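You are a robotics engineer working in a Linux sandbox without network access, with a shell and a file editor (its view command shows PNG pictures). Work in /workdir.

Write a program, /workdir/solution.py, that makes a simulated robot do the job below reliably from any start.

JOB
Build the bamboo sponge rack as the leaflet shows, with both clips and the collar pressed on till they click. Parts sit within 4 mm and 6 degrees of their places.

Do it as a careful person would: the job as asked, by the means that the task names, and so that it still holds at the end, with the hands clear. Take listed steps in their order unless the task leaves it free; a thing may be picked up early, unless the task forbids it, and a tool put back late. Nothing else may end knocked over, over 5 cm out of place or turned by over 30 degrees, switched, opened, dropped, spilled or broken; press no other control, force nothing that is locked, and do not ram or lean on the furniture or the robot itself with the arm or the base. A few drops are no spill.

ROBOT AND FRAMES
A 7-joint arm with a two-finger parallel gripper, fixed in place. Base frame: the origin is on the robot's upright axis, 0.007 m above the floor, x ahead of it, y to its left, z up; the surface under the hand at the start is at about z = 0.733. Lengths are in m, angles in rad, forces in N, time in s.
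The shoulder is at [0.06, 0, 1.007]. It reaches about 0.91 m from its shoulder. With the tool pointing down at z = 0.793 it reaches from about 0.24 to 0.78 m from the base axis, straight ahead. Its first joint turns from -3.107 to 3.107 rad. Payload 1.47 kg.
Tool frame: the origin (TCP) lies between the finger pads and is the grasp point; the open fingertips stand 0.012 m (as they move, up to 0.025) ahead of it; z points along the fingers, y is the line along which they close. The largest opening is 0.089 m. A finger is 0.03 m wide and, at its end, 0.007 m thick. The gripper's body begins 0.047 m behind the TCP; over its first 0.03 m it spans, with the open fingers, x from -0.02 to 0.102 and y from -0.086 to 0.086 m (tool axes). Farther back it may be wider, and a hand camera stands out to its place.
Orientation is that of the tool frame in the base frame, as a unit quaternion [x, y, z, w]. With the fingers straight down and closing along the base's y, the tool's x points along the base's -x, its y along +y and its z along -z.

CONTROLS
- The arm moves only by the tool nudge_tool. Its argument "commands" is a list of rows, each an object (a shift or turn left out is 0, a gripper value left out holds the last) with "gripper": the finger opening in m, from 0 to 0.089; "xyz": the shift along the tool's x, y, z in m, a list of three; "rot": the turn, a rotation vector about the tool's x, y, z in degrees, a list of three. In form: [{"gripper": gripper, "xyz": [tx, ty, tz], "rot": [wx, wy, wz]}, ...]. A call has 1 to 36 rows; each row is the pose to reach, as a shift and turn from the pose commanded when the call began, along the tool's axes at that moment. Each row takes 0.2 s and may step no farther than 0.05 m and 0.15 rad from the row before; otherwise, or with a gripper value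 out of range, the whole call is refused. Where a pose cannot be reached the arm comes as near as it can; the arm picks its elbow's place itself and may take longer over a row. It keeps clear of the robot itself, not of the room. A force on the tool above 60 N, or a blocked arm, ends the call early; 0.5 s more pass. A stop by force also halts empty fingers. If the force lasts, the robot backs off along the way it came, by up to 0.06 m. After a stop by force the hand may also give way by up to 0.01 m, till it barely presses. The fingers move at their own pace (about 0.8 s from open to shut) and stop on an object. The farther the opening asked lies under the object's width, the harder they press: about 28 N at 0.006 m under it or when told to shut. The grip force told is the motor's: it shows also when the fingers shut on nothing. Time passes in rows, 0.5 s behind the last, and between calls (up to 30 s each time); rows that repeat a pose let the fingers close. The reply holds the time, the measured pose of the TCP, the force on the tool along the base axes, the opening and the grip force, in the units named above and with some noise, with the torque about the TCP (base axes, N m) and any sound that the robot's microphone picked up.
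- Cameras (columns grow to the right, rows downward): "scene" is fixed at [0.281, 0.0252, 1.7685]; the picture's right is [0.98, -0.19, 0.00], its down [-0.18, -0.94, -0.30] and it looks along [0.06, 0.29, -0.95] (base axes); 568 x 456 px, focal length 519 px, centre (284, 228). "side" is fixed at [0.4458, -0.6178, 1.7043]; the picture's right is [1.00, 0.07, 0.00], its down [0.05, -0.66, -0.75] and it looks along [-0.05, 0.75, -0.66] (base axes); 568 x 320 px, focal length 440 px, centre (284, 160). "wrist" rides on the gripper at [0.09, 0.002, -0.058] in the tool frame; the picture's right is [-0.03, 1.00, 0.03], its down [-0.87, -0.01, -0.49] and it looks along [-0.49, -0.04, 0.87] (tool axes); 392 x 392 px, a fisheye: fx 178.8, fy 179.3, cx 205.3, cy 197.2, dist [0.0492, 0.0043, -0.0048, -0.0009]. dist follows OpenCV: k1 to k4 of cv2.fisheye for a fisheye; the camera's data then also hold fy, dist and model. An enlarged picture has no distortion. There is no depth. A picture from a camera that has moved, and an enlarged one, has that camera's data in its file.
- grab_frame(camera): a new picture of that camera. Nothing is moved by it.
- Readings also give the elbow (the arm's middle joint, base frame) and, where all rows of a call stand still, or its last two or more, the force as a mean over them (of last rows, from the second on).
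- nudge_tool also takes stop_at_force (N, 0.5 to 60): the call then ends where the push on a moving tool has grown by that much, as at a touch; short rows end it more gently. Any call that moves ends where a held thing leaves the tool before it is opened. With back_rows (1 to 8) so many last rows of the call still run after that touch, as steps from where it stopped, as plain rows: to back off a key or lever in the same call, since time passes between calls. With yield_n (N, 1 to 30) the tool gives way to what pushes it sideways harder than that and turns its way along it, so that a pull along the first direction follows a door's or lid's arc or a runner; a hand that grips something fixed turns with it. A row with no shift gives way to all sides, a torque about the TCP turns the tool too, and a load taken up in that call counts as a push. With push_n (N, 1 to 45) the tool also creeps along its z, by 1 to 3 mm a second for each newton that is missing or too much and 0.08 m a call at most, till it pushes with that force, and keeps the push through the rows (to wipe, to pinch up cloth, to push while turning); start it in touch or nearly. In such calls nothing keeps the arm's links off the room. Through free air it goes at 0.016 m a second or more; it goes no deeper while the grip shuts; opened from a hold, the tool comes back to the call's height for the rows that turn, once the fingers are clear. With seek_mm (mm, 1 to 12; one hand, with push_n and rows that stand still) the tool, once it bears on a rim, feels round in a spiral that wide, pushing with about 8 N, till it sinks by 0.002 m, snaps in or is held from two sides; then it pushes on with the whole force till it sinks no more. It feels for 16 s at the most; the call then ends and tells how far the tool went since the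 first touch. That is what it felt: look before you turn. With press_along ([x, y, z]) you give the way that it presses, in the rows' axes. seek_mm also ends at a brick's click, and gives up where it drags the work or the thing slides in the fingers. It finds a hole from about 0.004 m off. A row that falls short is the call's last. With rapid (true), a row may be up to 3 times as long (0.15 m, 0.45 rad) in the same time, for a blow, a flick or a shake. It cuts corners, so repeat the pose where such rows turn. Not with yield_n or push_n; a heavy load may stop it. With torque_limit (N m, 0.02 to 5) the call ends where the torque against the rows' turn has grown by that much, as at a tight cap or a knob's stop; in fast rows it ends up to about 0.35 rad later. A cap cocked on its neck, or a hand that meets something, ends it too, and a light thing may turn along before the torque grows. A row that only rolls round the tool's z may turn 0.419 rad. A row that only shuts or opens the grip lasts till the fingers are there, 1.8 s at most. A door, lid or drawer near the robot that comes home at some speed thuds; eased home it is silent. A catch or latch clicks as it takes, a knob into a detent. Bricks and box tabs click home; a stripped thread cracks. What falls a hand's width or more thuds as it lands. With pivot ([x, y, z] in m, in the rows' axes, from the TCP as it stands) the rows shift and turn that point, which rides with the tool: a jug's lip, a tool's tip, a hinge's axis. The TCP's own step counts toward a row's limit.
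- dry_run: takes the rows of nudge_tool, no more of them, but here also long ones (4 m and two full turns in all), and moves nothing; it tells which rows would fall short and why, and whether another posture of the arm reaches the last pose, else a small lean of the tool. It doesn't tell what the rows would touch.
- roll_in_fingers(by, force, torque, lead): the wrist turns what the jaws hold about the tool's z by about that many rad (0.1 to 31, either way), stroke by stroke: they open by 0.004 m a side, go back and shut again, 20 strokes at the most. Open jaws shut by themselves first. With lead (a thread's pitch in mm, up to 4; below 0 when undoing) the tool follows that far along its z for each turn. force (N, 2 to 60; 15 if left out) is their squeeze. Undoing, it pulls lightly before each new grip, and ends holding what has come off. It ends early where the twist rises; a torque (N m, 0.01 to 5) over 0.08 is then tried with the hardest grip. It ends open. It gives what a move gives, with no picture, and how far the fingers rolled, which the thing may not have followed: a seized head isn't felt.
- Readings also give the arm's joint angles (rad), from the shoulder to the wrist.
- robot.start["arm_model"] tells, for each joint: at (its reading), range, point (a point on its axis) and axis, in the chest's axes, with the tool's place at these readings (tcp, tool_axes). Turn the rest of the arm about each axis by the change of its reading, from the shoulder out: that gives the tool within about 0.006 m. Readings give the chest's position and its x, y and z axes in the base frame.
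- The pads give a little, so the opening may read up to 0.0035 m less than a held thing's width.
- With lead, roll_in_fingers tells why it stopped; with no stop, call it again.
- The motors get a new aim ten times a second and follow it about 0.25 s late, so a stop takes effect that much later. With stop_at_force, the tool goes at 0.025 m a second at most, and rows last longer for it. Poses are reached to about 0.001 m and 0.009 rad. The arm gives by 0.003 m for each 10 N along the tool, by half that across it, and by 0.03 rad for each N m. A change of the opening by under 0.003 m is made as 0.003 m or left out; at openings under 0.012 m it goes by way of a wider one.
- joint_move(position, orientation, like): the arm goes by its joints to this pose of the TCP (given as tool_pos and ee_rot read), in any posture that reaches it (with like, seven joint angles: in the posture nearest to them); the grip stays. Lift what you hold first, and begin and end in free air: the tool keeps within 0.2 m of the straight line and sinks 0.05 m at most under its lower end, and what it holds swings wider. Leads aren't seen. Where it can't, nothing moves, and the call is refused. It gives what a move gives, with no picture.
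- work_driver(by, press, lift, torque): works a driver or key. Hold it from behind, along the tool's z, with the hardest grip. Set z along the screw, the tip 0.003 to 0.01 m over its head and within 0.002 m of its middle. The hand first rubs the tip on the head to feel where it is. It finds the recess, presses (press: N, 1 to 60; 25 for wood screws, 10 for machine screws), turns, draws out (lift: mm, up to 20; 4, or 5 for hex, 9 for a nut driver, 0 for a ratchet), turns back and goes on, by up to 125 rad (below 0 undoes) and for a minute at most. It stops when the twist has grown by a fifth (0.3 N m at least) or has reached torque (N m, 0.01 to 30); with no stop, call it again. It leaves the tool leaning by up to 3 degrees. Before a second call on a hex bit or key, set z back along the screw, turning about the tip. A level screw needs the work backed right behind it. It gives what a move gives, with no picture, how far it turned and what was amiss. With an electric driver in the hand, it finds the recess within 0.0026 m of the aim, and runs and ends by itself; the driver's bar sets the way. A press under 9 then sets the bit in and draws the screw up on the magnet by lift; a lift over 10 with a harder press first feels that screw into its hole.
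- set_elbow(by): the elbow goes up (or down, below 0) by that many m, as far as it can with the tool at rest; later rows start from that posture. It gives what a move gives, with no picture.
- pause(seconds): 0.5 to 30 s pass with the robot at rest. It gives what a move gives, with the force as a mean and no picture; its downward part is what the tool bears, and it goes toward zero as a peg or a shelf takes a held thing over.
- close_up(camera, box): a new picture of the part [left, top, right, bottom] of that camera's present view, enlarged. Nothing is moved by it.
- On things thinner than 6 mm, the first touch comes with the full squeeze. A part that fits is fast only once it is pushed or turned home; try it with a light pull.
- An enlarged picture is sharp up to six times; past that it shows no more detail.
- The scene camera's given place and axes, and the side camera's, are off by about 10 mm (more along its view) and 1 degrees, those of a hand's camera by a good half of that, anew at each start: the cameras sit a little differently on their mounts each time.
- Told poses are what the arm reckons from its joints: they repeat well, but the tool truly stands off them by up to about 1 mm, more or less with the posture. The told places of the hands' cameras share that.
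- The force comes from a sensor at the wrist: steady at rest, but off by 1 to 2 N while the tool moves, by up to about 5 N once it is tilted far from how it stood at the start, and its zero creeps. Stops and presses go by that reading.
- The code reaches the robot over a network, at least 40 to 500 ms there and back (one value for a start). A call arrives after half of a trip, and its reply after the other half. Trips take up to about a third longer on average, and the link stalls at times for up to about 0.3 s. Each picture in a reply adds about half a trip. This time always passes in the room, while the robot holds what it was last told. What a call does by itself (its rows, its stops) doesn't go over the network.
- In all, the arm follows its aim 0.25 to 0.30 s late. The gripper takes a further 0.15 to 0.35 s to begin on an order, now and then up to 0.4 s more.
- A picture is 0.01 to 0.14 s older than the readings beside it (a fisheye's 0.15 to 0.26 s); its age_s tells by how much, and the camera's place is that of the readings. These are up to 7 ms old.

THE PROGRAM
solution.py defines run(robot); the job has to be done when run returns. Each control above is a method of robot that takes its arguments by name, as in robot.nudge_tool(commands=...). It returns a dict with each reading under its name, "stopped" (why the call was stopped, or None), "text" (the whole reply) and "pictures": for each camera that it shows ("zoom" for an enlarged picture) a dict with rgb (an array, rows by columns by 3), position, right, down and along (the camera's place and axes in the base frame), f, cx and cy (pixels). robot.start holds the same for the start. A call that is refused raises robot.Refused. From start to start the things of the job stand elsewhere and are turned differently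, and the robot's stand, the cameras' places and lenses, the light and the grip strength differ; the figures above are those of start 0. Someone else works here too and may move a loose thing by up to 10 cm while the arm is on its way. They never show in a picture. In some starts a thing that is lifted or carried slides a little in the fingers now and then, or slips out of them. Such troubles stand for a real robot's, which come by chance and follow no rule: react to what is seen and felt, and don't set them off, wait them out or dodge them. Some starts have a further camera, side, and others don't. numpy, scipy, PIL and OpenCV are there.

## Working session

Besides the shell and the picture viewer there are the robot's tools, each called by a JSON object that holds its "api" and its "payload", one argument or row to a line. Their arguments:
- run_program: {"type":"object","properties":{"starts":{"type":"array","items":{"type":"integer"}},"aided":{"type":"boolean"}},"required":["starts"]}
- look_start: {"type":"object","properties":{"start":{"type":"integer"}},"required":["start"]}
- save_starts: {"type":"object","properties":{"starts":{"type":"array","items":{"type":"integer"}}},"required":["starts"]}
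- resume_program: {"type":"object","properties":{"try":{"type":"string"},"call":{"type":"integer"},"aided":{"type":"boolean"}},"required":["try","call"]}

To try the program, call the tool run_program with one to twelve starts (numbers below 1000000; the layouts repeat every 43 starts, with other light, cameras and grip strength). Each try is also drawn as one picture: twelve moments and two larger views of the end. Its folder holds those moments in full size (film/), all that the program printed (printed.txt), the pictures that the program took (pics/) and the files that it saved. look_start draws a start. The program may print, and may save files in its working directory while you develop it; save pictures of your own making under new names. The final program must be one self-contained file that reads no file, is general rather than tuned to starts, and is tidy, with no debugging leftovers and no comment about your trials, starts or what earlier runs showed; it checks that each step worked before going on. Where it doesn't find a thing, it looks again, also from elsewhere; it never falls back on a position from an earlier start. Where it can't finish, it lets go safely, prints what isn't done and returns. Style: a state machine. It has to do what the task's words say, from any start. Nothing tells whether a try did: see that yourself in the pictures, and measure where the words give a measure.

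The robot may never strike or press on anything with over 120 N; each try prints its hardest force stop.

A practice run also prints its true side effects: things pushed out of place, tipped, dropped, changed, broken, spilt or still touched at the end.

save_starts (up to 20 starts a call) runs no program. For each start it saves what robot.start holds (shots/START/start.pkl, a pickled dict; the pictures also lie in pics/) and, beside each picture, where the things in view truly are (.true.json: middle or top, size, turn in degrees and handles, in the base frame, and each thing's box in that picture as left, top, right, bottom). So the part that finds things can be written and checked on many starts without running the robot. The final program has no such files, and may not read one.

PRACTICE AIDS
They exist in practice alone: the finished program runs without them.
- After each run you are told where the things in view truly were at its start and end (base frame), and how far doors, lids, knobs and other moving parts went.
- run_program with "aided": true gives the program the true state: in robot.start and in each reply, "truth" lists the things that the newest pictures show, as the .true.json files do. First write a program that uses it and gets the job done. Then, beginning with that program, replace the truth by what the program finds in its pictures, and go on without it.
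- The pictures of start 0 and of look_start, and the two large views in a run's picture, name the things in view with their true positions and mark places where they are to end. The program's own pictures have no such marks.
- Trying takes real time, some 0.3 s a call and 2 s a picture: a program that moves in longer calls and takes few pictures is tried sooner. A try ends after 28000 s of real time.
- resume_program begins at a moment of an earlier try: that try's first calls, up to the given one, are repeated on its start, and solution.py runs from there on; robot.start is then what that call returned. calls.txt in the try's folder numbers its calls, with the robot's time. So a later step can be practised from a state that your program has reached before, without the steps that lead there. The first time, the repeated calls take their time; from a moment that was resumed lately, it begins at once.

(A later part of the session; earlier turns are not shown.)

```bash
cd /workdir && cat src/g_world.py src/h_move.py
```

```text
# -------------------------------------------------------------------------------------- the world

Area = namedtuple("Area", "low high levels")
Area.__doc__ = "Where to look for a part, in the rack's millimetres: two corners, and the heights that it may lie at."
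WORK_AREA = Area((-500, -190), (440, 230), (-4,))
WIDE_AREA = Area((-650, -330), (620, 330), (-8,))
RACK_AREA = Area((-200, -130), (200, 130), (14, 30, 50, 70, 100, 130, 150))
GRAIN = 1.6 * MM
SEAT_PLAY = 3 * MM

Find = namedtuple("Find", "pose sure count")
Find.__doc__ = "A part's fitted pose, how sure that is from 0 to 1, and how many edge points were in view."
SURENESS = operator.attrgetter("sure")


class World:
    """The rack's base, what stands around it, and the parts."""

    def __init__(self, rack, scale):
        self.rack, self.scale = rack, scale
        self.base, self.board = base_shape().done(scale), board_shape().done(scale)
        self.level, self.table = rack[2, 3], rack[2, 3] - BOARD * scale * MM
        self.kinds = catalogue(scale)
        self.parts = [Part(kind) for kind in self.kinds.values() for _ in range(kind.count)]
        self.seats = leaflet_seats(self.kinds, scale)
        table = Solid([pose((*rack[:2, 3], self.table - 0.1))], [(2, 2, 0.1)])
        base, board = self.base.solid.at(rack), self.board.solid.at(rack)
        self.slabs, self.ridges = Solid.union([base[0], board[0], table]), Solid.union([base[1:], board[1:]])
        self.site = Solid(base.frames[0], base.halves[0] + (-0.005, -0.005, 0.2))     # the room over the base
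        self.leaflet = NOTHING

    def spot(self, x, y, z=0.0):
        """A point given in the rack's millimetres."""
        return carry(self.rack, np.array([x, y, z]) * self.scale * MM)

    def known(self, but=()):
        return [part for part in self.parts if part.pose is not None and part not in but]

    def loose(self, but=()):
        return self.known([*but, *[seat.part for seat in self.seats]])

    def lost(self, kind):
        return [part for part in self.parts if part.kind is kind and part.pose is None]

    def open_seats(self):
        return [seat for seat in self.seats if seat.part is None]

    def fill(self, seat, part):
        seat.part, part.pose = part, self.rack @ seat.place

    @contextlib.contextmanager
    def imagined(self):
        """What is done to the parts and seats in this block is undone after it."""
        poses, fillings = [part.pose for part in self.parts], [seat.part for seat in self.seats]
        try:
            yield
        finally:
            for part, seat, frame, filling in zip(self.parts, self.seats, poses, fillings):
                part.pose, seat.part = frame, filling

    def clutter(self, but=()):
        """All that stands on the table, the board and the base's plate."""
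        return Solid.union([self.ridges, self.leaflet, *[part.solid for part in self.known(but)]])

    def solid(self, but=()):
        return Solid.union([self.slabs, self.clutter(but)])

    def screen(self, but=()):
        """What may hide a part; the ground is taken a little lower, so as not to bury one."""
        ground = Solid.union([self.slabs, self.ridges]).at(pose(-2 * MM * Z))
        return Solid.union([ground, *[part.solid for part in self.known(but)]])

    def floor(self, points):
        """The height of the table, the board or the base's plate under each point."""
        x, y, _ = carry(inverse(self.rack), points).T / (self.scale * MM)
        on_board, on_base = (np.abs(x) < 389) & (np.abs(y - 9.5) < 149), (np.abs(x) < 150) & (np.abs(y) < 86)
        return self.table + (BOARD * on_board + PLATE * on_base) * self.scale * MM

    def laid(self, kind, frame, sight=Z):
        """The pose in which a part comes to rest when it is let down along a line of sight."""
        for _ in range(3):
            points = carry(frame, np.concatenate([kind.shape.points, 0.97 * kind.shape.skin]))
            x, y, _ = (points - frame[:3, 3]).T
            rise, *tilt = linprog([1, 0, 0], np.c_[-np.ones(len(x)), -y, x], points[:, 2] - self.floor(points),
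                                  bounds=[(None, None), (-0.2, 0.2), (-0.2, 0.2)]).x
            frame = shifted(turned(frame, (*tilt, 0)), rise * sight)
        return frame

    def register(self, view):
        """Corrects a wide view's camera by where it shows the base and the board."""
        front, span = inverse(view.camera) @ self.rack, view.eye[2] - self.level

        def in_camera(values):
            return pose(values[:3], values[3:]) @ front

        sights = [Sight(view, shape, in_camera, self.screen()) for shape in (self.base, self.board)]
        fit = fit_edges(sights, [MM] * 3 + [MM / span] * 2 + [0.003])
        view.camera = self.rack @ inverse(in_camera(fit.values))
        return fit

    def find_leaflet(self, views):
        """Places the leaflet; unseen, it is taken to stand close behind the board."""
        shape = leaflet_shape().done(1)
        usual = pose(self.spot(0, 235, -3), self.rack[:3, :3])
        best, support = usual @ pose(-0.04 * Y), 0.3
        for view in views:
            chart = Chart(view, shape, usual, (0.18, 0.08), 0.002)
            for _, lead in chart.match("white", yawed(0 * X, np.arange(-20, 20, 0.7)), 3):
                found, fit = fit_pose(shape, lead, [view], [0.005, 0.005, 0.008, 0.03, 0.002, 0.015],
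                                      shifts=along_sight(view, lead), tries=100)
                if fit.support > support and fit.count > 100:
                    best, support = found, fit.support
        self.leaflet = shape.solid.at(best)
        return best, support

    def refit(self, part, guess, views, spread, **options):
        """A part's pose fitted near a guess, and how sure that is, from 0 to 1."""
        kind, screen = part.kind, self.screen(but=[part])
        found, fit = fit_pose(kind.shape, guess, views, spread, screen, **options)
        tints = [0.0]
        for view in views:
            points = carry(found, kind.shape.skin)
            pixels = view.project(points)
            hidden = Solid.union([screen, view.blind, kind.shape.solid.at(found)]).hides(points, view.eye)
            columns, rows = pixels[view.holds(pixels) & ~hidden].round().astype(int).T
            tints += list(view.tinted(kind.tint)[rows, columns])
        seen = min(1.0, fit.count / (0.2 * len(kind.shape.points)))
        return Find(kind.squared(found), fit.support * min(1.0, 1.5 * np.mean(tints)) * seen, fit.count)

    def locate(self, seat, views, newcomer):
        """A seat's pose, from where the views show the base and the parts that it rests on."""
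        nominal = self.rack @ seat.place
        bearers = [(self.base, pose(), None)] + [(other.kind.shape, other.place, other.part) for other in seat.on]

        def bearer(values, number):
            frame = shifted(turned(self.rack, values[3:6], nominal[:3, 3]), values[:3]) @ bearers[number][1]
            return frame @ pose(*values.reshape(-1, 2, 3)[number]) if number else frame

        def sight(view, number):
            front, (shape, _, part) = inverse(view.camera), bearers[number]
            return Sight(view, shape, lambda values: front @ bearer(values, number), self.screen(but=[part, newcomer]))

        sights = [sight(view, number) for view in views for number in range(len(bearers))]
        fit = fit_edges(sights, [1.5 * MM] * 3 + [0.005] * 3 + ([0.5 * MM] * 3 + [0.006] * 3) * len(seat.on), 40)
        if not seat.on:
            return Find(bearer(fit.values, 0) @ seat.place, fit.support, fit.count)
        offsets = [(seat.place - other.place)[:3, 3] * (0, 1, 1) for other in seat.on]
        ends = np.array([bearer(fit.values, number) @ pose(offset) for number, offset in enumerate(offsets, 1)])
        swing = turn_onto(ends[0, :3, 0], (ends[-1] - ends[0])[:3, 3])
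        return Find(pose(ends[:, :3, 3].mean(0), turned(ends[0], swing)[:3, :3]), fit.support, fit.count)

    def grounded(self, part, find, views, shifts):
        """The find with the part at rest on the ground, unless the pictures speak against that."""
        rested = self.refit(part, self.laid(part.kind, find.pose, shifts[:, 2]), views,
                            [MM, MM, 0.3 * MM, 0.003, 0.003, 0.02], shifts=shifts, turns=np.eye(3))
        return rested._replace(sure=max(rested.sure, find.sure)) if rested.sure > 0.8 * find.sure else find

    def _leads(self, kind, rest, view, area):
        """Rough poses of a kind of part, lying in one way, that one view suggests."""
        lying = carry(pose(turn=rest.turn), kind.shape.corners)
        height = lying[:, 2].max()
        grain = GRAIN * max(1.0, (height / 0.025) ** 0.5)
        step = rest.step or np.degrees(1.7 * grain / np.linalg.norm(lying[:, :2], axis=1).max())
        attitudes = yawed(rest.turn, np.arange(0, rest.span, step))
        half = np.clip(1.2 * grain * (view.eye[2] - self.level) / height, 0.02, 0.16)
        low, high, levels = [np.multiply(figures, self.scale * MM) for figures in area]
        counts = np.ceil((high - low) / (2 * half))
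        leads = []
        for index, level in itertools.product(np.ndindex(*counts.astype(int)), levels):
            cell = self.rack @ pose((*low + (high - low) * np.add(index, 0.5) / counts, height + level))
            if view.holds(view.project(cell[:3, 3]), -half * view.focal / distance(view.camera, cell)):
                chart = Chart(view, kind.shape, cell, (high - low) / counts / 2, grain)
                leads += chart.match(kind.tint, attitudes, 12)
        return sorted(leads, key=lambda lead: -lead[0])

    def _follow_up(self, part, lead, view, views):
        """The best fit near a lead, also trying the part slid along itself and turned over."""
        size = np.abs(part.kind.shape.corners).max(0)
        lying = np.abs(lead[2, :3]) @ size
        turns = np.minimum(0.12, 0.005 / np.maximum(size[[1, 2, 0]], size[[2, 0, 1]]))
        if lying > 0.04:
            turns *= np.maximum(np.abs(lead[2, :3]), 0.3)

        def near(guess):
            spread = [1.3 * GRAIN, 1.3 * GRAIN, 0.004, *turns]
            return self.refit(part, guess, views, spread, shifts=along_sight(view, guess), tries=60)

        best = max(near(lead), near(self.laid(part.kind, lead, along_sight(view, lead)[:, 2])), key=SURENESS)
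        for slide in (0, 8, -8, 18, -18, 8, -8) if size.max() > 0.06 else (0,):
            if best.sure > 0.2:
                best = max(best, near(best.pose @ pose(slide * MM * np.eye(3)[size.argmax()])), key=SURENESS)
        if best.sure > 0.3:
            over = near(best.pose @ pose(turn=np.pi * X))
            if (over.sure - 0.3) * over.count > (1 + 0.06 * best.pose[2, 2]) * (best.sure - 0.3) * best.count:
                best = over
            best = self.grounded(part, best, views, along_sight(view, best.pose))
        return best

    def recheck(self, part, views):
        """Follows a loose part that the views should show, or notes that it is gone."""
        shifts = along_sight(views[0], part.pose)
        find = self.refit(part, part.pose, views, [1.2 * MM] * 3 + [0.015] * 3, shifts=shifts)
        if find.count > 0.2 * len(part.kind.shape.points):
            if find.sure > 0.5:
                find = self.grounded(part, find, views, shifts)
            else:
                find = self._follow_up(part, part.pose, views[0], views)
            part.pose = find.pose if find.sure > 0.33 else None
        return find

    def compare(self, part, goal, views):
        """The part fitted at a goal, or where it is taken to be if that is clearly better, and its offset."""
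        there = self.refit(part, goal, views, [0.8 * MM] * 3 + [0.01] * 3)
        near = self.refit(part, part.pose, views, [2 * MM] * 3 + [0.025] * 3, tries=80)
        find = there if there.sure > 0.9 * near.sure else near
        return find, min(part.kind.offset(find.pose, goal, view.eye) for view in views)

    def verify(self, seat, views):
        """Empties a seat if the views show that its part has left it. A part that others hold down stays."""
        part = seat.part
        others = Solid.union([other.part.solid for other in self.seats if other.part and other is not seat])
        if part.solid.at(pose(0.012 * Z)).gap(others) > -2 * MM:
            find, offset = self.compare(part, part.pose, views)
            if find.count > 0.2 * len(part.kind.shape.points) and (find.sure < 0.25 or offset > SEAT_PLAY + MM):
                seat.part, part.pose = None, find.pose if find.sure > 0.4 else None

    def refresh(self, views):
        for part in self.loose():
            self.recheck(part, views)
        for seat in self.seats:
            if seat.part:
                self.verify(seat, views)

    def search(self, kind, views, area, thorough=False):
        """Looks for the lost parts of a kind. Unless thorough, it looks for what stands tall in the first view only."""
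        lost = self.lost(kind)
        if not lost:
            return
        finds, tried = [], []

        def take(least):
            for find in sorted(finds, key=lambda find: -find.sure - 0.06 * find.pose[2, 2]):
                if lost and find.sure > least and -0.003 < kind.shape.solid.at(find.pose).gap(self.solid()) < 0.006:
                    if all(distance(find.pose, part.pose) > 0.005 for part in self.known()):
                        lost.pop().pose = find.pose

        quick, slow = [], []
        for rest, view in itertools.product(kind.rests, views):
            tall = carry(pose(turn=rest.turn), kind.shape.corners)[:, 2].max() > 0.03
            (slow if tall and view is not views[0] else quick).append((rest, view))
        for rest, view in quick + slow * thorough:
            most = len(tried) + 3 + 3 * len(lost)
            for _, lead in self._leads(kind, rest, view, area) if lost else ():
                body = kind.shape.solid.at(shifted(lead, 0.004 * along_sight(view, lead)[:, 2]))
                if not lost or len(tried) == most:
                    break
                if body.gap(self.solid()) > -0.006 and sum(body.gap(other) < -0.004 for other in tried[-6:]) < 2:
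                    tried.append(body)
                    finds.append(self._follow_up(lost[0], lead, view, views))
                    take(0.52)
        take(0.42)


# ----------------------------------------------------------------------------------------- routes

HEADROOM = 0.18     # above the board; the rack does not stand as high
SAFE_GAP = 0.022


class Mover:
    """Takes the arm, and what it carries, from place to place clear of all that is known."""

    def __init__(self, arm, world):
        self.arm, self.world = arm, world
        self.held, self.hold = None, None       # the part in the fingers, and its pose in the tool frame

    def load(self):
        """The hand and what it carries, in the tool frame."""
        carried = self.held.kind.shape.solid.at(self.hold) if self.held else NOTHING
        return Solid.union([hand_solid(self.arm.opening, self.arm.mount), carried])

    def _gaps(self, start, end, load, obstacles):
        """The gaps to the obstacles along a swing, and the tool's level distances from the swing's two ends."""
        tools, _, points = self.arm.kinematics.forward(np.linspace(start, end, 12 + int(12 * np.abs(end - start).max())))
        gaps = [Solid.union([load.at(tool), limb_solid(links)]).gap(obstacles) for tool, links in zip(tools, points)]
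        return np.array(gaps), np.linalg.norm(tools[:, :2, 3] - tools[[0, -1], None, :2, 3], axis=2)

    def _raised(self, tool, joints, load, level, obstacles):
        """Stops over a pose from which the load clears a level: straight over it, else leaning in or drawn in."""
        rise = max(0.0, level - load.at(tool).corners()[:, 2].min())
        inward = unit((self.arm.kinematics.shoulder - tool[:3, 3]) * (1, 1, 0))
        stops = np.array([turned(shifted(tool, rise * Z + way * inward), lean * np.cross(Z, inward))
                          for way in (0, 0.03, -0.03, 0.07, 0.12, 0.18) for lean in (0, 0.15, 0.3)])
        for stop, posture, room in zip(stops, *self.arm.kinematics.follow(stops, joints)):
            if room > 0.01:
                gaps, ways = self._gaps(joints, posture, load, obstacles)
                if (gaps > np.minimum(min(gaps[0] - 2 * MM, 3 * MM) + 0.15 * ways[0], SAFE_GAP)).all():
                    yield stop, posture

    def _route(self, goal, joints, arriving):
        """Two stops on the way to the goal: over everything with an empty hand, as low as is clear with a part."""
        arm, world, leaving = self.arm, self.world, self.load()
        obstacles = world.solid(but=[self.held])
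        low = (0.035, 0.055, 0.08, 0.12, 0.16) if self.held and len(world.known()) == len(world.parts) else ()
        for height in (*low, HEADROOM, HEADROOM + 0.05, HEADROOM + 0.11):
            stops = [itertools.islice(self._raised(*end, world.level + height, obstacles), 1 if height in low else 3)
                     for end in ((arm.aim, arm.joints, leaving), (goal, joints, arriving))]
            for first, second in itertools.product(*stops):
                gaps, ways = self._gaps(first[1], second[1], Solid.union([leaving, arriving]), obstacles)
                if (gaps > np.minimum(0.01 + 0.15 * ways.min(0), SAFE_GAP)).all():
                    return first, second
        raise Trouble("there is no clear way for the arm")

    def travel(self, goal, joints=None, opening=None):
        """Goes to the goal; an empty hand can take a new opening on the way."""
        arm = self.arm
        if joints is None:
            (joints,), (room,) = arm.kinematics.solve(goal[None])
            if room < 0.01:
                raise Trouble("that is out of the arm's reach")
        first, second = self._route(goal, joints, self.load() if opening is None else hand_solid(opening, arm.mount))
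        arm.swing(*first)
        if opening is not None:
            arm.grip(opening)
        arm.swing(*second)
        arm.swing(goal, joints)

    def view(self, point, span, yaws, leans=(25, 15, 35, 5, 45)):
        """Aims the wrist camera at a point from `span` away, at the first yaw and lean (degrees) in reach."""
        arm, world = self.arm, self.world
        goals = []
        for yaw, lean in itertools.product(yaws, leans):
            tool = pose(turn=world.rack[:3, :3] @ pointing_down(*np.radians([yaw, lean])))
            sight = (tool @ arm.mount)[:3, 2]
            tool = shifted(tool, point - carry(tool @ arm.mount, span * Z))
            short = world.level + HEADROOM - self.load().at(tool).corners()[:, 2].min()
            goals.append(shifted(tool, max(0.0, short) * sight / sight[2]))
        for goal, joints, room in zip(goals, *arm.kinematics.solve(np.array(goals), swivels=(0.0,))):
            if room > 2 * JOINT_ROOM and arm.body(joints).gap(world.clutter()) > SAFE_GAP:
                with contextlib.suppress(Trouble):
                    self.travel(goal, joints)
                    return True
        return False

    def stand_aside(self):
        """Takes the arm out of the scene camera's sight of the board."""
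        arm, middle = self.arm, self.world.rack[:3, 3]
        shoulder = arm.kinematics.shoulder
        ahead = np.arctan2(*(middle - shoulder)[1::-1])
        area = carry(pose(middle, ahead * Z), list(itertools.product(np.linspace(-0.22, 0.22, 8),
                                                                     np.linspace(-0.52, 0.52, 18), [0])))
        goals = np.array([pose(carry(pose(shoulder, bearing * Z), (out, 0, 0.02)), pointing_down(bearing + side))
                          for bearing in ahead + np.radians([-75, -60, -45, 45, 60, 75])
                          for out in (0.3, 0.4) for side in (-QUARTER, QUARTER)])
        postures, room = arm.kinematics.solve(goals, swivels=(0.0,))
        hidden = np.array([arm.body(joints).hides(area, np.array(arm.frames["scene"]["position"])).mean()
                           for joints in postures])
        costs = 10 * hidden + 0.1 * np.abs(postures - arm.joints).max(1) + 0.3 * postures[:, 0] ** 2
        for best in np.argsort(costs + 100 * (room < 2 * JOINT_ROOM))[:8]:
            with contextlib.suppress(Trouble):
                return self.travel(goals[best], postures[best])
```

```bash
cd /workdir && cat src/i_grasp.py src/j_gauge.py
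```

```text
# ----------------------------------------------------------------------------------------- grasps

HOVER = 0.055       # the hand looks at a part from at least this far over its grasp
STEEPEST = np.radians(62)
FAR = 0.69          # from the shoulder; a little beyond this the hand cannot point straight down
AWKWARD = 8         # the cost of a move that is better made in two
SHALLOW_BITES = (8 * MM, 3.5 * MM, 1 * MM)
PLAYS = (16 * MM, 10 * MM, 6 * MM)      # how much wider than a part the fingers open; they let go by the least

Pick = namedtuple("Pick", "cost tool hold width")
Plan = namedtuple("Plan", "cost part grasp hold width opening goal seat", defaults=[None] * 7)
Plan.__doc__ = "A move: grasp is the tool's pose on the lying part, hold the part's pose in the shut fingers."
COST = operator.attrgetter("cost")


def way_out(tool):
    """The way up between the fingers."""
    return unit(Z - tool[2, 1] * tool[:3, 1])


def lean_of(tools):
    return np.arccos(np.clip(-tools[..., 2, 2], -1, 1))


class Planner:
    """Chooses grasps that leave the hand room both where a part lies and where it is to go."""

    def __init__(self, arm, world):
        self.arm, self.world = arm, world
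        self.hand = functools.cache(functools.partial(hand_solid, mount=arm.mount))
        self.column = Solid([pose(arm.kinematics.shoulder - 0.2 * Z)], [(0.12, 0.12, 0.32)])

    def hover(self, tool, part):
        """The pose over a grasp in which the fingers are clear of the part."""
        for rise in np.arange(HOVER, 0.26, 0.02):
            if self.hand(0.0).at(shifted(tool, rise * way_out(tool))).gap(part.solid) > 0.015:
                break
        return shifted(tool, rise * way_out(tool))

    def _picks(self, part):
        """The tool's poses for taking the part, each as deep as the floor allows.

        Far out the hand may also cant toward the robot; the squeeze then squares the part in the fingers.
        """
        kind, inward = part.kind, (self.arm.kinematics.shoulder - part.pose[:3, 3]) * (1, 1, 0)
        cants = (0, 0.07, 0.15) if np.linalg.norm(inward) > FAR and kind.spin is None else (0,)
        for pinch, side, degrees, cant in itertools.product(kind.pinches, (1, -1), range(-60, 61, 15), cants):
            across, lean = side * part.pose[:3, :3] @ pinch.axis, np.radians(degrees)
            up = unit(Z - across[2] * across)
            along = np.sin(lean) * np.cross(across, up) - np.cos(lean) * up
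            if -along[2] < np.cos(STEEPEST):
                continue
            point = carry(part.pose, pinch.point)
            canted = turned(np.eye(4), cant * np.sign(inward @ across) * np.cross(up, across), point)
            tool = canted @ pose(point + (kind.bite - fingertip(pinch.width)) * along,
                                 np.array([np.cross(across, along), across, along]).T)
            least = max(0.0, MM - self.hand(pinch.width).at(tool).gap(self.world.slabs)) / up[2]
            blind = unit(part.pose[:3, :3] @ (pinch.point * (1, 1, 0))) @ tool[:3, 0] > 0.3
            full = kind.bite * np.cos(lean) + 0.015 * abs(np.sin(lean))
            for depth in [full - least] + [depth for depth in SHALLOW_BITES if depth < full - least - 1.5 * MM]:
                if depth > 0:
                    weak = (full - depth) / 0.01 + 3 * np.exp(-depth / 0.002)
                    cost = pinch.cost + 2 * lean_of(tool) ** 2 + weak + 2 * blind + 8 * cant ** 0.5
                    raised = shifted(tool, (full - depth) * up)
                    yield Pick(cost, raised, inverse(raised) @ canted @ part.pose, pinch.width)

    def _postures(self, tools, rise):
        """Postures for the poses, and their room there and `rise` above."""
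        joints, room = self.arm.kinematics.solve(tools)
        return joints, np.minimum(room, self.arm.kinematics.follow(shifted(tools, rise * Z), joints, 6)[1])

    def _crowding(self, tool, joints, width, clutter, plays=PLAYS):
        """The cost of what stands near the hand on its way to a pose, and the best opening for that way."""
        limbs = limb_solid(self.arm.kinematics.forward(joints[None])[2][0])
        if limbs.gap(clutter) < 0.01 or self.hand(width).at(tool).gap(self.column) < 0:
            return np.inf, width
        options = []
        for rank, play in enumerate(plays):
            hand = self.hand(width + play)
            way = Solid.union([hand.at(shifted(tool, rise * way_out(tool))) for rise in (0, 0.03, 0.06, 0.09, 0.12)])
            gap = way.gap(clutter, 0.007)
            clear = gap > MM and hand.at(tool).gap(self.world.slabs) > 0
            options.append((0.6 * rank + 3 * (1 - gap / 0.007) ** 2 if clear else np.inf, width + play))
            if options[-1][0] < 0.6 * (rank + 1):
                break
        return min(options)

    def plan(self, part, goals, seat=None):
        """The best way to bring the part to one of the goals, or None. After a failure it tries other grasps."""
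        kind, clutter = part.kind, self.world.clutter(but=[part])
        picks = list(self._picks(part))
        if not picks or not goals:
            return None
        pick_tools = np.array([pick.tool for pick in picks])
        pick_joints, pick_room = self._postures(pick_tools, HOVER)
        tools = np.array(goals) @ np.linalg.inv([[pick.hold] for pick in picks])
        costs = np.array([[pick.cost] for pick in picks]) + (12 if kind.clicks else 4) * lean_of(tools) ** 2
        costs += np.random.default_rng(part.failures).uniform(0, 3 * part.failures, (len(picks), 1))
        costs[(lean_of(tools) > STEEPEST) | (pick_room < JOINT_ROOM)[:, None]] = np.inf

        @functools.cache
        def at_pick(number):
            _, tool, _, width = picks[number]
            if self.hand(width + 4 * MM).at(tool).gap(part.solid, 0.004) < 0.8 * MM:
                return np.inf, width
            return self._crowding(tool, pick_joints[number], width, clutter)

        best = Plan(np.inf)
        order = np.argsort(costs, axis=None)[:np.isfinite(costs).sum()]
        while len(order) and costs.flat[order[0]] < best.cost:
            batch, order = np.unravel_index(order[:60], costs.shape), order[60:]
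            for i, j, joints, room in zip(*batch, *self._postures(tools[batch], HOVER)):
                cost = costs[i, j] + 0.1 * np.abs(joints - pick_joints[i]).max()
                cost += abs(joints[2]) + abs(pick_joints[i, 2]) + 3 * max(0, 0.3 - min(room, pick_room[i]))
                if room > JOINT_ROOM and cost < best.cost and cost + at_pick(i)[0] < best.cost:
                    crowding, _ = self._crowding(tools[i, j], joints, picks[i].width, clutter, PLAYS[-1:])
                    plan = Plan(cost + at_pick(i)[0] + crowding, part, inverse(part.pose) @ pick_tools[i],
                                picks[i].hold, picks[i].width, at_pick(i)[1], goals[j], seat)
                    best = min(best, plan, key=COST)
        return best if best.part else None

    def to_seat(self, part, seat):
        return self.plan(part, [self.world.rack @ seat.place @ like for like in part.kind.likes], seat)

    def free_places(self, part, turns):
        """Poses on bare spots of the board in easy reach, with the part turned from upright as given."""
        world, shape = self.world, part.kind.shape
        clutter = Solid.union([world.clutter(but=[part]), world.site])
        spots = [world.spot(x, y) for x in range(-360, 361, 30) for y in range(-115, 126, 30)]

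        def merit(spot):
            room = Solid([pose(spot)], [(MM, MM, 0.2)]).gap(clutter, 0.07)
            return room - 0.2 * abs(np.linalg.norm((spot - self.arm.kinematics.shoulder)[:2]) - 0.48)

        places = []
        for spot in sorted(spots, key=merit, reverse=True):
            if len(places) < 40 and all(np.linalg.norm((place[:3, 3] - spot)[:2]) > 0.05 for place in places):
                for attitude in itertools.chain(*[yawed(turn, range(0, 360, 30)) for turn in turns]):
                    place = shifted(attitude, spot - carry(attitude, shape.corners)[:, 2].min() * Z)
                    on_board = np.abs(world.floor(carry(place, 1.2 * shape.corners)) - world.level).max() < MM
                    if on_board and shape.solid.at(place).gap(clutter) > 0.012:
                        places.append(place)
        return places

    def to_regrasp(self, part, seat):
        """A way to set the part down so that a second grasp can seat it, or None."""
        for turns in ([0 * X], part.kind.halfway):
            places = self.free_places(part, turns)
            for _ in range(5):
                plan = self.plan(part, places)
                if plan is None:
                    break
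                with self.world.imagined():
                    part.pose = plan.goal
                    if self.to_seat(part, seat):
                        return plan
                places = [place for place in places if place is not plan.goal]
        return None

    def to_aside(self, part):
        """A way to set the part down elsewhere, upright if that can be, or None."""
        up = part.pose[2, :3] * (np.abs(part.pose[2, :3]) == np.abs(part.pose[2, :3]).max())
        places = self.free_places(part, [0 * X, turn_onto(up + 1e-6 * X, Z)])
        return self.plan(part, [place for place in places if distance(place, part.pose) > 0.08])

    def to_fill(self, seat, parts):
        """The best next move toward filling the seat with one of the parts, or None."""
        for way in (self.to_seat, self.to_regrasp):
            plans = [plan for part in parts if part.kind is seat.kind and (plan := way(part, seat))]
            if plans:
                return min(plans, key=COST)
        return None

    def hemmed_in(self):
        """The parts that the growing rack would leave little room to take when their turn comes."""
        world, parts = self.world, []
        with world.imagined():
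            for seat in world.open_seats():
                spare = [part for part in world.loose() if part.kind is seat.kind]
                if spare:
                    part = max(spare, key=lambda part: part.solid.gap(world.site, 0.12))
                    if part.solid.gap(world.site, 0.12) < 0.12 and seat is not world.seats[0]:
                        plan = self.to_seat(part, seat)
                        if plan is None or plan.cost > AWKWARD:
                            parts.append(part)
                    world.fill(seat, part)
        return parts

    def next_move(self, seat):
        """What to do next: clear the base, fill the seat, or make room about its part."""
        world = self.world
        on_site = [part for part in world.loose() if part.solid.gap(world.site) < 0]
        wanted = on_site or [part for part in world.loose() if part.kind is seat.kind]
        crowd = [other for other in world.loose()
                 if any(other is not part and other.solid.gap(part.solid, 0.04) < 0.04 for part in wanted)]
        return self.to_fill(seat, wanted) or next(filter(None, map(self.to_aside, on_site + crowd + wanted)), None)


# ------------------------------------------------------------------------------------ calibration

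def sight_base(arm, middle):
    """The base as the scene camera has it: the close view and the pose there."""
    shape = base_shape().done(USUAL_SCALE)
    whole, = arm.look("scene", [middle], 0.6)
    rough, _ = find_fixture(whole, shape, "dark", pose(middle), 0.35, range(0, 360, 3), (-0.03, 0, 0.03), 0.003)
    for view in arm.look("scene", carry(rough, shape.corners), 0.03):
        yaws = [end + off for end in (0, 180) for off in range(-4, 5)]
        found, fit = find_fixture(view, shape, "dark", levelled(rough), 0.02, yaws, (-0.015, 0, 0.015), 0.0015)
        if fit.support > 0.4:
            return view, found
    raise Trouble("the rack's base is not to be seen")


def gauge_base(arm, mover):
    """Wrist views of the base from three sides, each with the pose fitted in it."""
    shape, guess = base_shape().done(USUAL_SCALE), mover.world.rack
    sides = [((160, 140, 120), (5, 15, 25)), ((80, 60, 100), (25, 35, 15)), ((0, 20, -20), (5, 15, 25))]
    bases = []
    for yaws, leans in sides[::-1 if arm.joints[6] > 0 else 1]:
        if not mover.view(guess[:3, 3], 0.31, yaws, leans):
            continue
        view, = arm.look("wrist", carry(guess, shape.corners), 0.015 if bases else 0.04, tiles=2)
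        found, fit = find_fixture(view, shape, "dark", guess, 0.06, range(-4, 5), np.arange(-2, 3) * 0.011, 0.002)
        if fit.support > 0.35:
            guess = levelled(found)
            bases.append((view, found))
    if len(bases) < 2:
        raise Trouble("the wrist camera does not find the rack's base")
    return bases


def gauge_fingers(arm):
    """Wrist views of the fingers at two openings, each with their shape and fitted pose."""
    hands = []
    for opening in (0.03, 0.07):
        arm.grip(opening)
        shape = finger_shape(arm.opening)
        view, = arm.look("wrist", carry(arm.aim, shape.points), 0.02)
        view.blind = NOTHING
        found, fit = find_fingers(view, shape)
        if fit.support > 0.45:
            hands.append((view, shape, found))
    arm.grip(WIDEST)
    if not hands:
        raise Trouble("the wrist camera does not find the fingers")
    return hands


def scene_error(world, view, found):
    """The scene camera's true pose in its told one, from the base as first found in its view."""
    guess = shifted(found, (world.scale / USUAL_SCALE - 1) * (found[:3, 3] - view.eye))
    seen, _ = fit_pose(world.base, guess, [view], [MM, MM, 0.005, 0.01, 0.01, 0.003], shifts=along_sight(view, found))
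    return inverse(view.camera) @ world.rack @ inverse(seen) @ view.camera
```

```bash
cd /workdir && cat src/k_job.py
```

```text
# ---------------------------------------------------------------------------------------- the job

class State(enum.Enum):
    """Each state is run by the method of Job that has its name, which returns the next state."""
    ORIENT = "find the base and calibrate the cameras on it"
    SURVEY = "find the loose parts"
    CHOOSE = "plan the next move"
    APPROACH = "go over the part and look at it"
    GRASP = "take the part and lift it"
    CARRY = "bring it over its goal"
    INSERT = "line it up with its seat and let it in"
    SET_DOWN = "stand it on a free spot"
    RELEASE = "let go and draw back"
    CHECK = "see that the part sits in its seat"
    PRESS = "press it till it clicks"
    INSPECT = "look over the finished rack"
    RECOVER = "get clear after a step that failed"
    GIVE_UP = "let go safely"
    FINISH = "take the hand away and report"
    DONE = "return"


MOST_MOVES, MOST_TROUBLES = 70, 25

# The offsets in millimetres at which a part is tried in its seat, one after the other.
FEELERS = [(0, 0), (0, 0), (1.2, 1.2), (-1.2, -1.2), (1.2, -1.2), (-1.2, 1.2), (2.2, 0), (-2.2, 0)]

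# A survey's rounds: the wrist camera's stations (x, y in the rack's millimetres) and its yaws there.
ROUNDS = [([(-310, 10), (0, 10), (290, 10)], (90, 60, 120, 0, 180, 30, 150)),
          ([(300, 0), (0, 0), (-300, 0)], (170, 140, 200, 10, 60)),
          ([(-420, 100), (-330, -140), (0, -120), (0, 120), (330, -140), (400, 100)], (10, 40, -20, 90, 170))]


class Job:
    """The state machine."""

    def __init__(self, robot):
        self.arm = Arm(robot)
        camera = camera_pose(self.arm.frames["scene"])
        self.middle = camera[:3, 3] + camera[:3, 2] * (ROUGH_BOARD - camera[2, 3]) / camera[2, 2]
        self.adopt(World(pose(self.middle), USUAL_SCALE))
        self.plan = self.origin = None          # the move at hand, and where its part was taken from
        self.early, self.seat_views = [], []    # parts to move before the rack hems them in; views of the seat
        self.oriented = self.stale = False      # stale: something may have moved since the last survey
        self.moves = self.troubles = self.tries = 0

    def adopt(self, world):
        self.world, self.mover, self.planner = world, Mover(self.arm, world), Planner(self.arm, world)

    def run(self):
        state = State.ORIENT
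        while state is not State.DONE:
            state = self.step(state)

    def step(self, state):
        try:
            return getattr(self, state.name.lower())()
        except (Trouble, self.arm.robot.Refused) as trouble:
            print(f"Could not {state.value}: {trouble}.")
            self.troubles += 1
            ending = {State.GIVE_UP: State.FINISH, State.FINISH: State.DONE}
            return ending.get(state, State.RECOVER if self.troubles < MOST_TROUBLES else State.GIVE_UP)

    # Looking

    def overview(self, camera, low, high, tiles):
        """Wide views of a part of the table, with their cameras corrected on the base and the board."""
        views = self.arm.look(camera, [self.world.spot(*corner) for corner in itertools.product(*zip(low, high))],
                              0.03, tiles)
        for view in views:
            self.world.register(view)
        return views

    def look_around(self, area, stations, yaws):
        """The scene camera's view of an area, and the wrist camera's from some stations."""
        self.mover.stand_aside()
        views = self.overview("scene", area.low, area.high, tiles=2 if area is RACK_AREA else 3)
        for station in np.array(stations):
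            if self.mover.view(self.world.spot(*station), 0.36, yaws):
                views += self.overview("wrist", station - 200, station + 200, tiles=2)
        return views

    def hand_view(self, *poses):
        """A wrist view of the part at hand in some poses, and of what is around."""
        kind = self.plan.part.kind
        points = np.concatenate([carry(frame, kind.shape.corners) for frame in poses])
        views = self.arm.look("wrist", points, 0.03, tiles=2 if kind.shape.radius > 0.07 else 1)
        if not views:
            raise Trouble(f"the {kind.name} is out of the wrist camera's sight")
        return views

    def holding(self):
        return self.mover.held is not None and abs(self.arm.opening - self.plan.width + MM) < 4 * MM

    def see_hold(self, views):
        """Measures how the part sits in the fingers; they leave it free only to slide and swing between them."""
        part, tool = self.plan.part, views[0].tool
        if not self.holding():
            raise Trouble(f"the {part.kind.name} has left the fingers")
        finds = []
        for slide, swing in ((1.2 * MM, 0.02), (5 * MM, 0.1), (10 * MM, 0.3)):
            finds.append(self.world.refit(part, tool @ self.mover.hold, views,
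                                          [slide, 0.5 * MM, slide, 0.006, swing, 0.006], shifts=tool[:3, :3],
                                          turns=tool[:3, :3], pivot=tool[:3, 3], tries=int(20 * slide / MM)))
            if finds[-1].sure > 0.52:
                break
        best = max(finds[0]._replace(sure=1.1 * finds[0].sure), *finds, key=SURENESS)
        if best.sure < 0.25:
            raise Trouble(f"the {part.kind.name} is not to be made out in the fingers")
        part.pose = part.kind.nearest(best.pose, tool @ self.mover.hold)
        self.mover.hold = inverse(tool) @ part.pose

    def see_seat(self, views):
        """The pose that the part is to have in its seat, as these and the last few views show the rack."""
        part, seat = self.plan.part, self.plan.seat
        self.seat_views = self.seat_views[:1] + self.seat_views[1:][-1:] + [view.behind(part.solid) for view in views]
        found = self.world.locate(seat, self.seat_views, part)
        if found.sure < 0.25:
            raise Trouble(f"the seat of the {part.kind.name} is not to be made out")
        return part.kind.nearest(found.pose, part.pose)

    def line_up(self):
        """The tool's pose that would put the held part in its seat, from one picture of the two."""
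        views = self.hand_view(self.arm.aim @ self.mover.hold, self.plan.goal)
        self.see_hold(views)
        return self.see_seat(views) @ inverse(self.mover.hold)

    def sits(self, views):
        """Tells whether the views show the part in its seat, or ready to be pressed into it."""
        part = self.plan.part
        find, offset = self.world.compare(part, self.see_seat(views), views)
        part.pose = part.kind.nearest(find.pose, part.pose)
        return find.sure > 0.3 and offset < SEAT_PLAY

    def watch_tall_parts(self):
        """Notes if a part that stands in a carried one's way has been moved."""
        world = self.world
        tall = [part for part in world.loose(but=[self.plan.part]) if part.solid.corners()[:, 2].max() > world.level + 0.03]
        if tall:
            points = np.concatenate([part.solid.corners() for part in tall])
            views = self.arm.look("scene", points) + self.arm.look("wrist", points)
            for part in tall if views else ():
                world.recheck(part, views)
                self.stale |= part.pose is None

    # States

    def orient(self):
        arm = self.arm
        self.mover.stand_aside()
        view, found = sight_base(arm, self.middle)
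        rise = (self.middle[2] - found[2, 3]) * along_sight(view, found)[:, 2]
        self.adopt(World(levelled(shifted(found, rise)), USUAL_SCALE))
        rack, scale, error, misfit = calibrate(gauge_base(arm, self.mover), gauge_fingers(arm))
        if misfit > 3:
            raise Trouble("the views of the base do not agree")
        self.adopt(World(rack, scale))
        self.mover.stand_aside()
        arm.errors = {"wrist": error, "scene": scene_error(self.world, view, found)}
        behind = [self.world.spot(x, y, z) for x in (-340, 340) for y, z in ((150, 0), (460, 270))]
        self.world.find_leaflet(arm.look("scene", behind, 0, tiles=2))
        self.oriented = True
        return State.SURVEY

    def survey(self):
        world = self.world
        for effort, (stations, yaws) in enumerate(ROUNDS):
            area = WIDE_AREA if effort == 2 else WORK_AREA
            views = self.look_around(area, stations, yaws)
            if not effort:
                world.refresh(views)
            for kind in world.kinds.values():
                world.search(kind, views, area, thorough=effort > 0)
            for kind in world.kinds.values() if self.moves or effort else ():
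                world.search(kind, views, RACK_AREA)
            if len(world.known()) == len(world.parts):
                break
        self.early, self.stale = self.planner.hemmed_in(), False
        return State.CHOOSE

    def choose(self):
        seats = self.world.open_seats()
        self.plan, self.seat_views, self.tries = None, [], 0
        self.moves += 1
        if self.moves > MOST_MOVES:
            return State.GIVE_UP
        if not seats:
            return State.INSPECT
        if self.stale:
            return State.SURVEY
        while self.early and not self.plan:
            self.plan = self.planner.to_aside(self.early.pop())
        self.plan = self.plan or self.planner.next_move(seats[0])
        if not self.plan:
            self.troubles += MOST_TROUBLES // 4
            raise Trouble(f"no {seats[0].kind.name} is to be had")
        return State.APPROACH

    def approach(self):
        plan, part = self.plan, self.plan.part
        expected = part.pose
        self.mover.travel(self.planner.hover(expected @ plan.grasp, part), opening=plan.opening)
        self.watch_tall_parts()
        views = self.hand_view(expected)
        self.world.recheck(part, views)
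        if part.pose is None:
            raise Trouble(f"the {part.kind.name} is no longer there")
        seated = plan.seat and distance(part.pose, plan.goal) < 0.01 and self.sits(views)
        self.arm.clicked = part.clicked = bool(seated) and part.clicked
        if seated:
            return State.CHECK
        self.origin = part.pose = part.kind.nearest(part.pose, expected)
        return State.GRASP if within(part.pose, expected, 4 * MM, 6) else State.CHOOSE

    def grasp(self):
        arm, plan, part = self.arm, self.plan, self.plan.part
        tool = part.pose @ plan.grasp
        arm.move(shifted(self.planner.hover(tool, part), -0.01 * way_out(tool)))
        if not arm.glide(tool, 2 * CREEP, touch=6):
            arm.move(shifted(arm.aim, MM * Z))
            if distance(arm.aim, tool) > 4 * MM:
                raise Trouble(f"the fingers met something at the {part.kind.name}")
        arm.grip(plan.width - 0.01)
        self.mover.held, self.mover.hold = part, inverse(arm.aim) @ tool @ plan.hold
        if not self.holding():
            raise Trouble(f"the fingers missed the {part.kind.name}")
        if not arm.glide(shifted(arm.aim, 0.03 * Z), 3 * CREEP, touch=15):
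            raise Trouble(f"the {part.kind.name} did not come up")
        return State.CARRY

    def carry(self):
        goal = shifted(self.plan.goal, (self.plan.part.kind.entry + 0.025) * Z)
        self.mover.travel(goal @ inverse(self.mover.hold))
        return State.INSERT if self.plan.seat else State.SET_DOWN

    def insert(self):
        arm, part = self.arm, self.plan.part
        over = (part.kind.entry + 4 * MM) * Z
        goal = self.line_up()
        for _ in range(3):
            arm.glide(shifted(goal, over), 3 * CREEP, touch=6)
            goal = self.line_up()
            if within(arm.tool, shifted(goal, over), 1.5 * MM, 1):
                break
        goal = shifted(goal, self.world.rack[:3, :2] @ FEELERS[self.tries] * MM)
        arm.move(shifted(goal, over - 2 * MM * Z), CREEP)
        arm.lower(shifted(goal, -2 * MM * Z))
        arm.press(goal[2, 3] + MM, SETTLE_FORCE)
        views = self.hand_view(arm.aim @ self.mover.hold)
        self.see_hold(views)
        if arm.clicked or self.sits(views):
            return State.RELEASE
        self.tries += 1
        arm.move(shifted(arm.aim, over), 3 * CREEP)
        if self.tries == len(FEELERS):
            raise Trouble(f"the {part.kind.name} does not go in")
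        return State.INSERT

    def set_down(self):
        arm, part = self.arm, self.plan.part
        self.see_hold(self.hand_view(arm.aim @ self.mover.hold))
        goal = part.kind.nearest(self.plan.goal, part.pose) @ inverse(self.mover.hold)
        if arm.glide(shifted(goal, 0.006 * Z), 3 * CREEP, touch=5):
            arm.glide(shifted(goal, -0.02 * Z), CREEP / 2, touch=2.5)
        return State.RELEASE

    def release(self):
        arm, part = self.arm, self.plan.part
        part.pose = arm.tool @ self.mover.hold
        if distance(arm.aim, arm.tool) > 1.5 * MM:
            arm.move(arm.tool)
        arm.grip(self.plan.width + PLAYS[-1])
        self.mover.held = None
        arm.move(self.planner.hover(arm.aim, part), 0.006)
        return State.CHECK if self.plan.seat else State.CHOOSE

    def check(self):
        part = self.plan.part
        part.clicked = self.arm.clicked
        views = self.hand_view(part.pose)
        if not part.clicked and not self.sits(views):
            raise Trouble(f"the {part.kind.name} is not in its seat")
        for seat in self.world.seats:
            if seat.part and seat.kind is part.kind and distance(seat.place, self.plan.seat.place) < 0.04:
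                self.world.verify(seat, views)
                self.stale |= seat.part is None
        if part.kind.clicks and not part.clicked and part.presses < 2:
            return State.PRESS
        self.world.fill(self.plan.seat, part)
        return State.CHOOSE

    def press(self):
        arm, part = self.arm, self.plan.part
        hover = arm.aim
        arm.grip(part.kind.press_opening * self.world.scale)
        top = part.pose[:3, 3] + (part.kind.shape.corners[:, 2].max() + fingertip(arm.opening)) * Z
        tool = pose(top, turned(hover, turn_onto(hover[:3, 2], -Z))[:3, :3])
        arm.move(shifted(tool, 0.02 * Z))
        arm.lower(shifted(tool, -3 * MM * Z))
        arm.press(tool[2, 3] - part.kind.entry, PRESS_FORCE)
        part.presses += 1
        arm.move(shifted(tool, 0.02 * Z), 0.01)
        arm.move(hover)
        return State.CHECK

    def inspect(self):
        self.world.refresh(self.look_around(RACK_AREA, [(-60, 0), (70, 0)], ROUNDS[0][1]))
        return State.SURVEY if self.world.open_seats() else State.FINISH

    def recover(self):
        """A part that is still held goes back to where it was taken from, or else straight down."""
        plan, self.stale = self.plan, True
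        if plan:
            plan.part.failures += 1
        if self.holding() and plan.goal is not self.origin:
            self.plan = plan._replace(goal=self.origin, seat=None)
            self.arm.glide(shifted(self.arm.aim, 0.02 * Z), 3 * CREEP, touch=15)
            return State.CARRY
        self.let_go()
        return State.SURVEY if self.oriented else State.ORIENT

    def let_go(self):
        arm, part = self.arm, self.mover.held
        if part:
            self.mover.held = None
            if arm.opening > max(self.plan.width - 0.007, 0.003):
                arm.glide(shifted(arm.aim, -0.3 * Z), 2 * CREEP, touch=4)
            arm.grip(max(self.plan.opening, arm.opening + PLAYS[-1]))
        arm.glide(shifted(arm.aim, 0.03 * way_out(arm.aim)), 3 * CREEP, touch=15)

    def give_up(self):
        self.let_go()
        return State.FINISH

    def finish(self):
        for seat in self.world.seats:
            if seat.part is None:
                print(f"Not done: a {seat.kind.name} is not in its place.")
            elif seat.kind.clicks and not seat.part.clicked:
                print(f"Not sure: a {seat.kind.name} is in its place, but was not heard to click.")
        self.mover.stand_aside()
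        return State.DONE


def run(robot):
    Job(robot).run()
```

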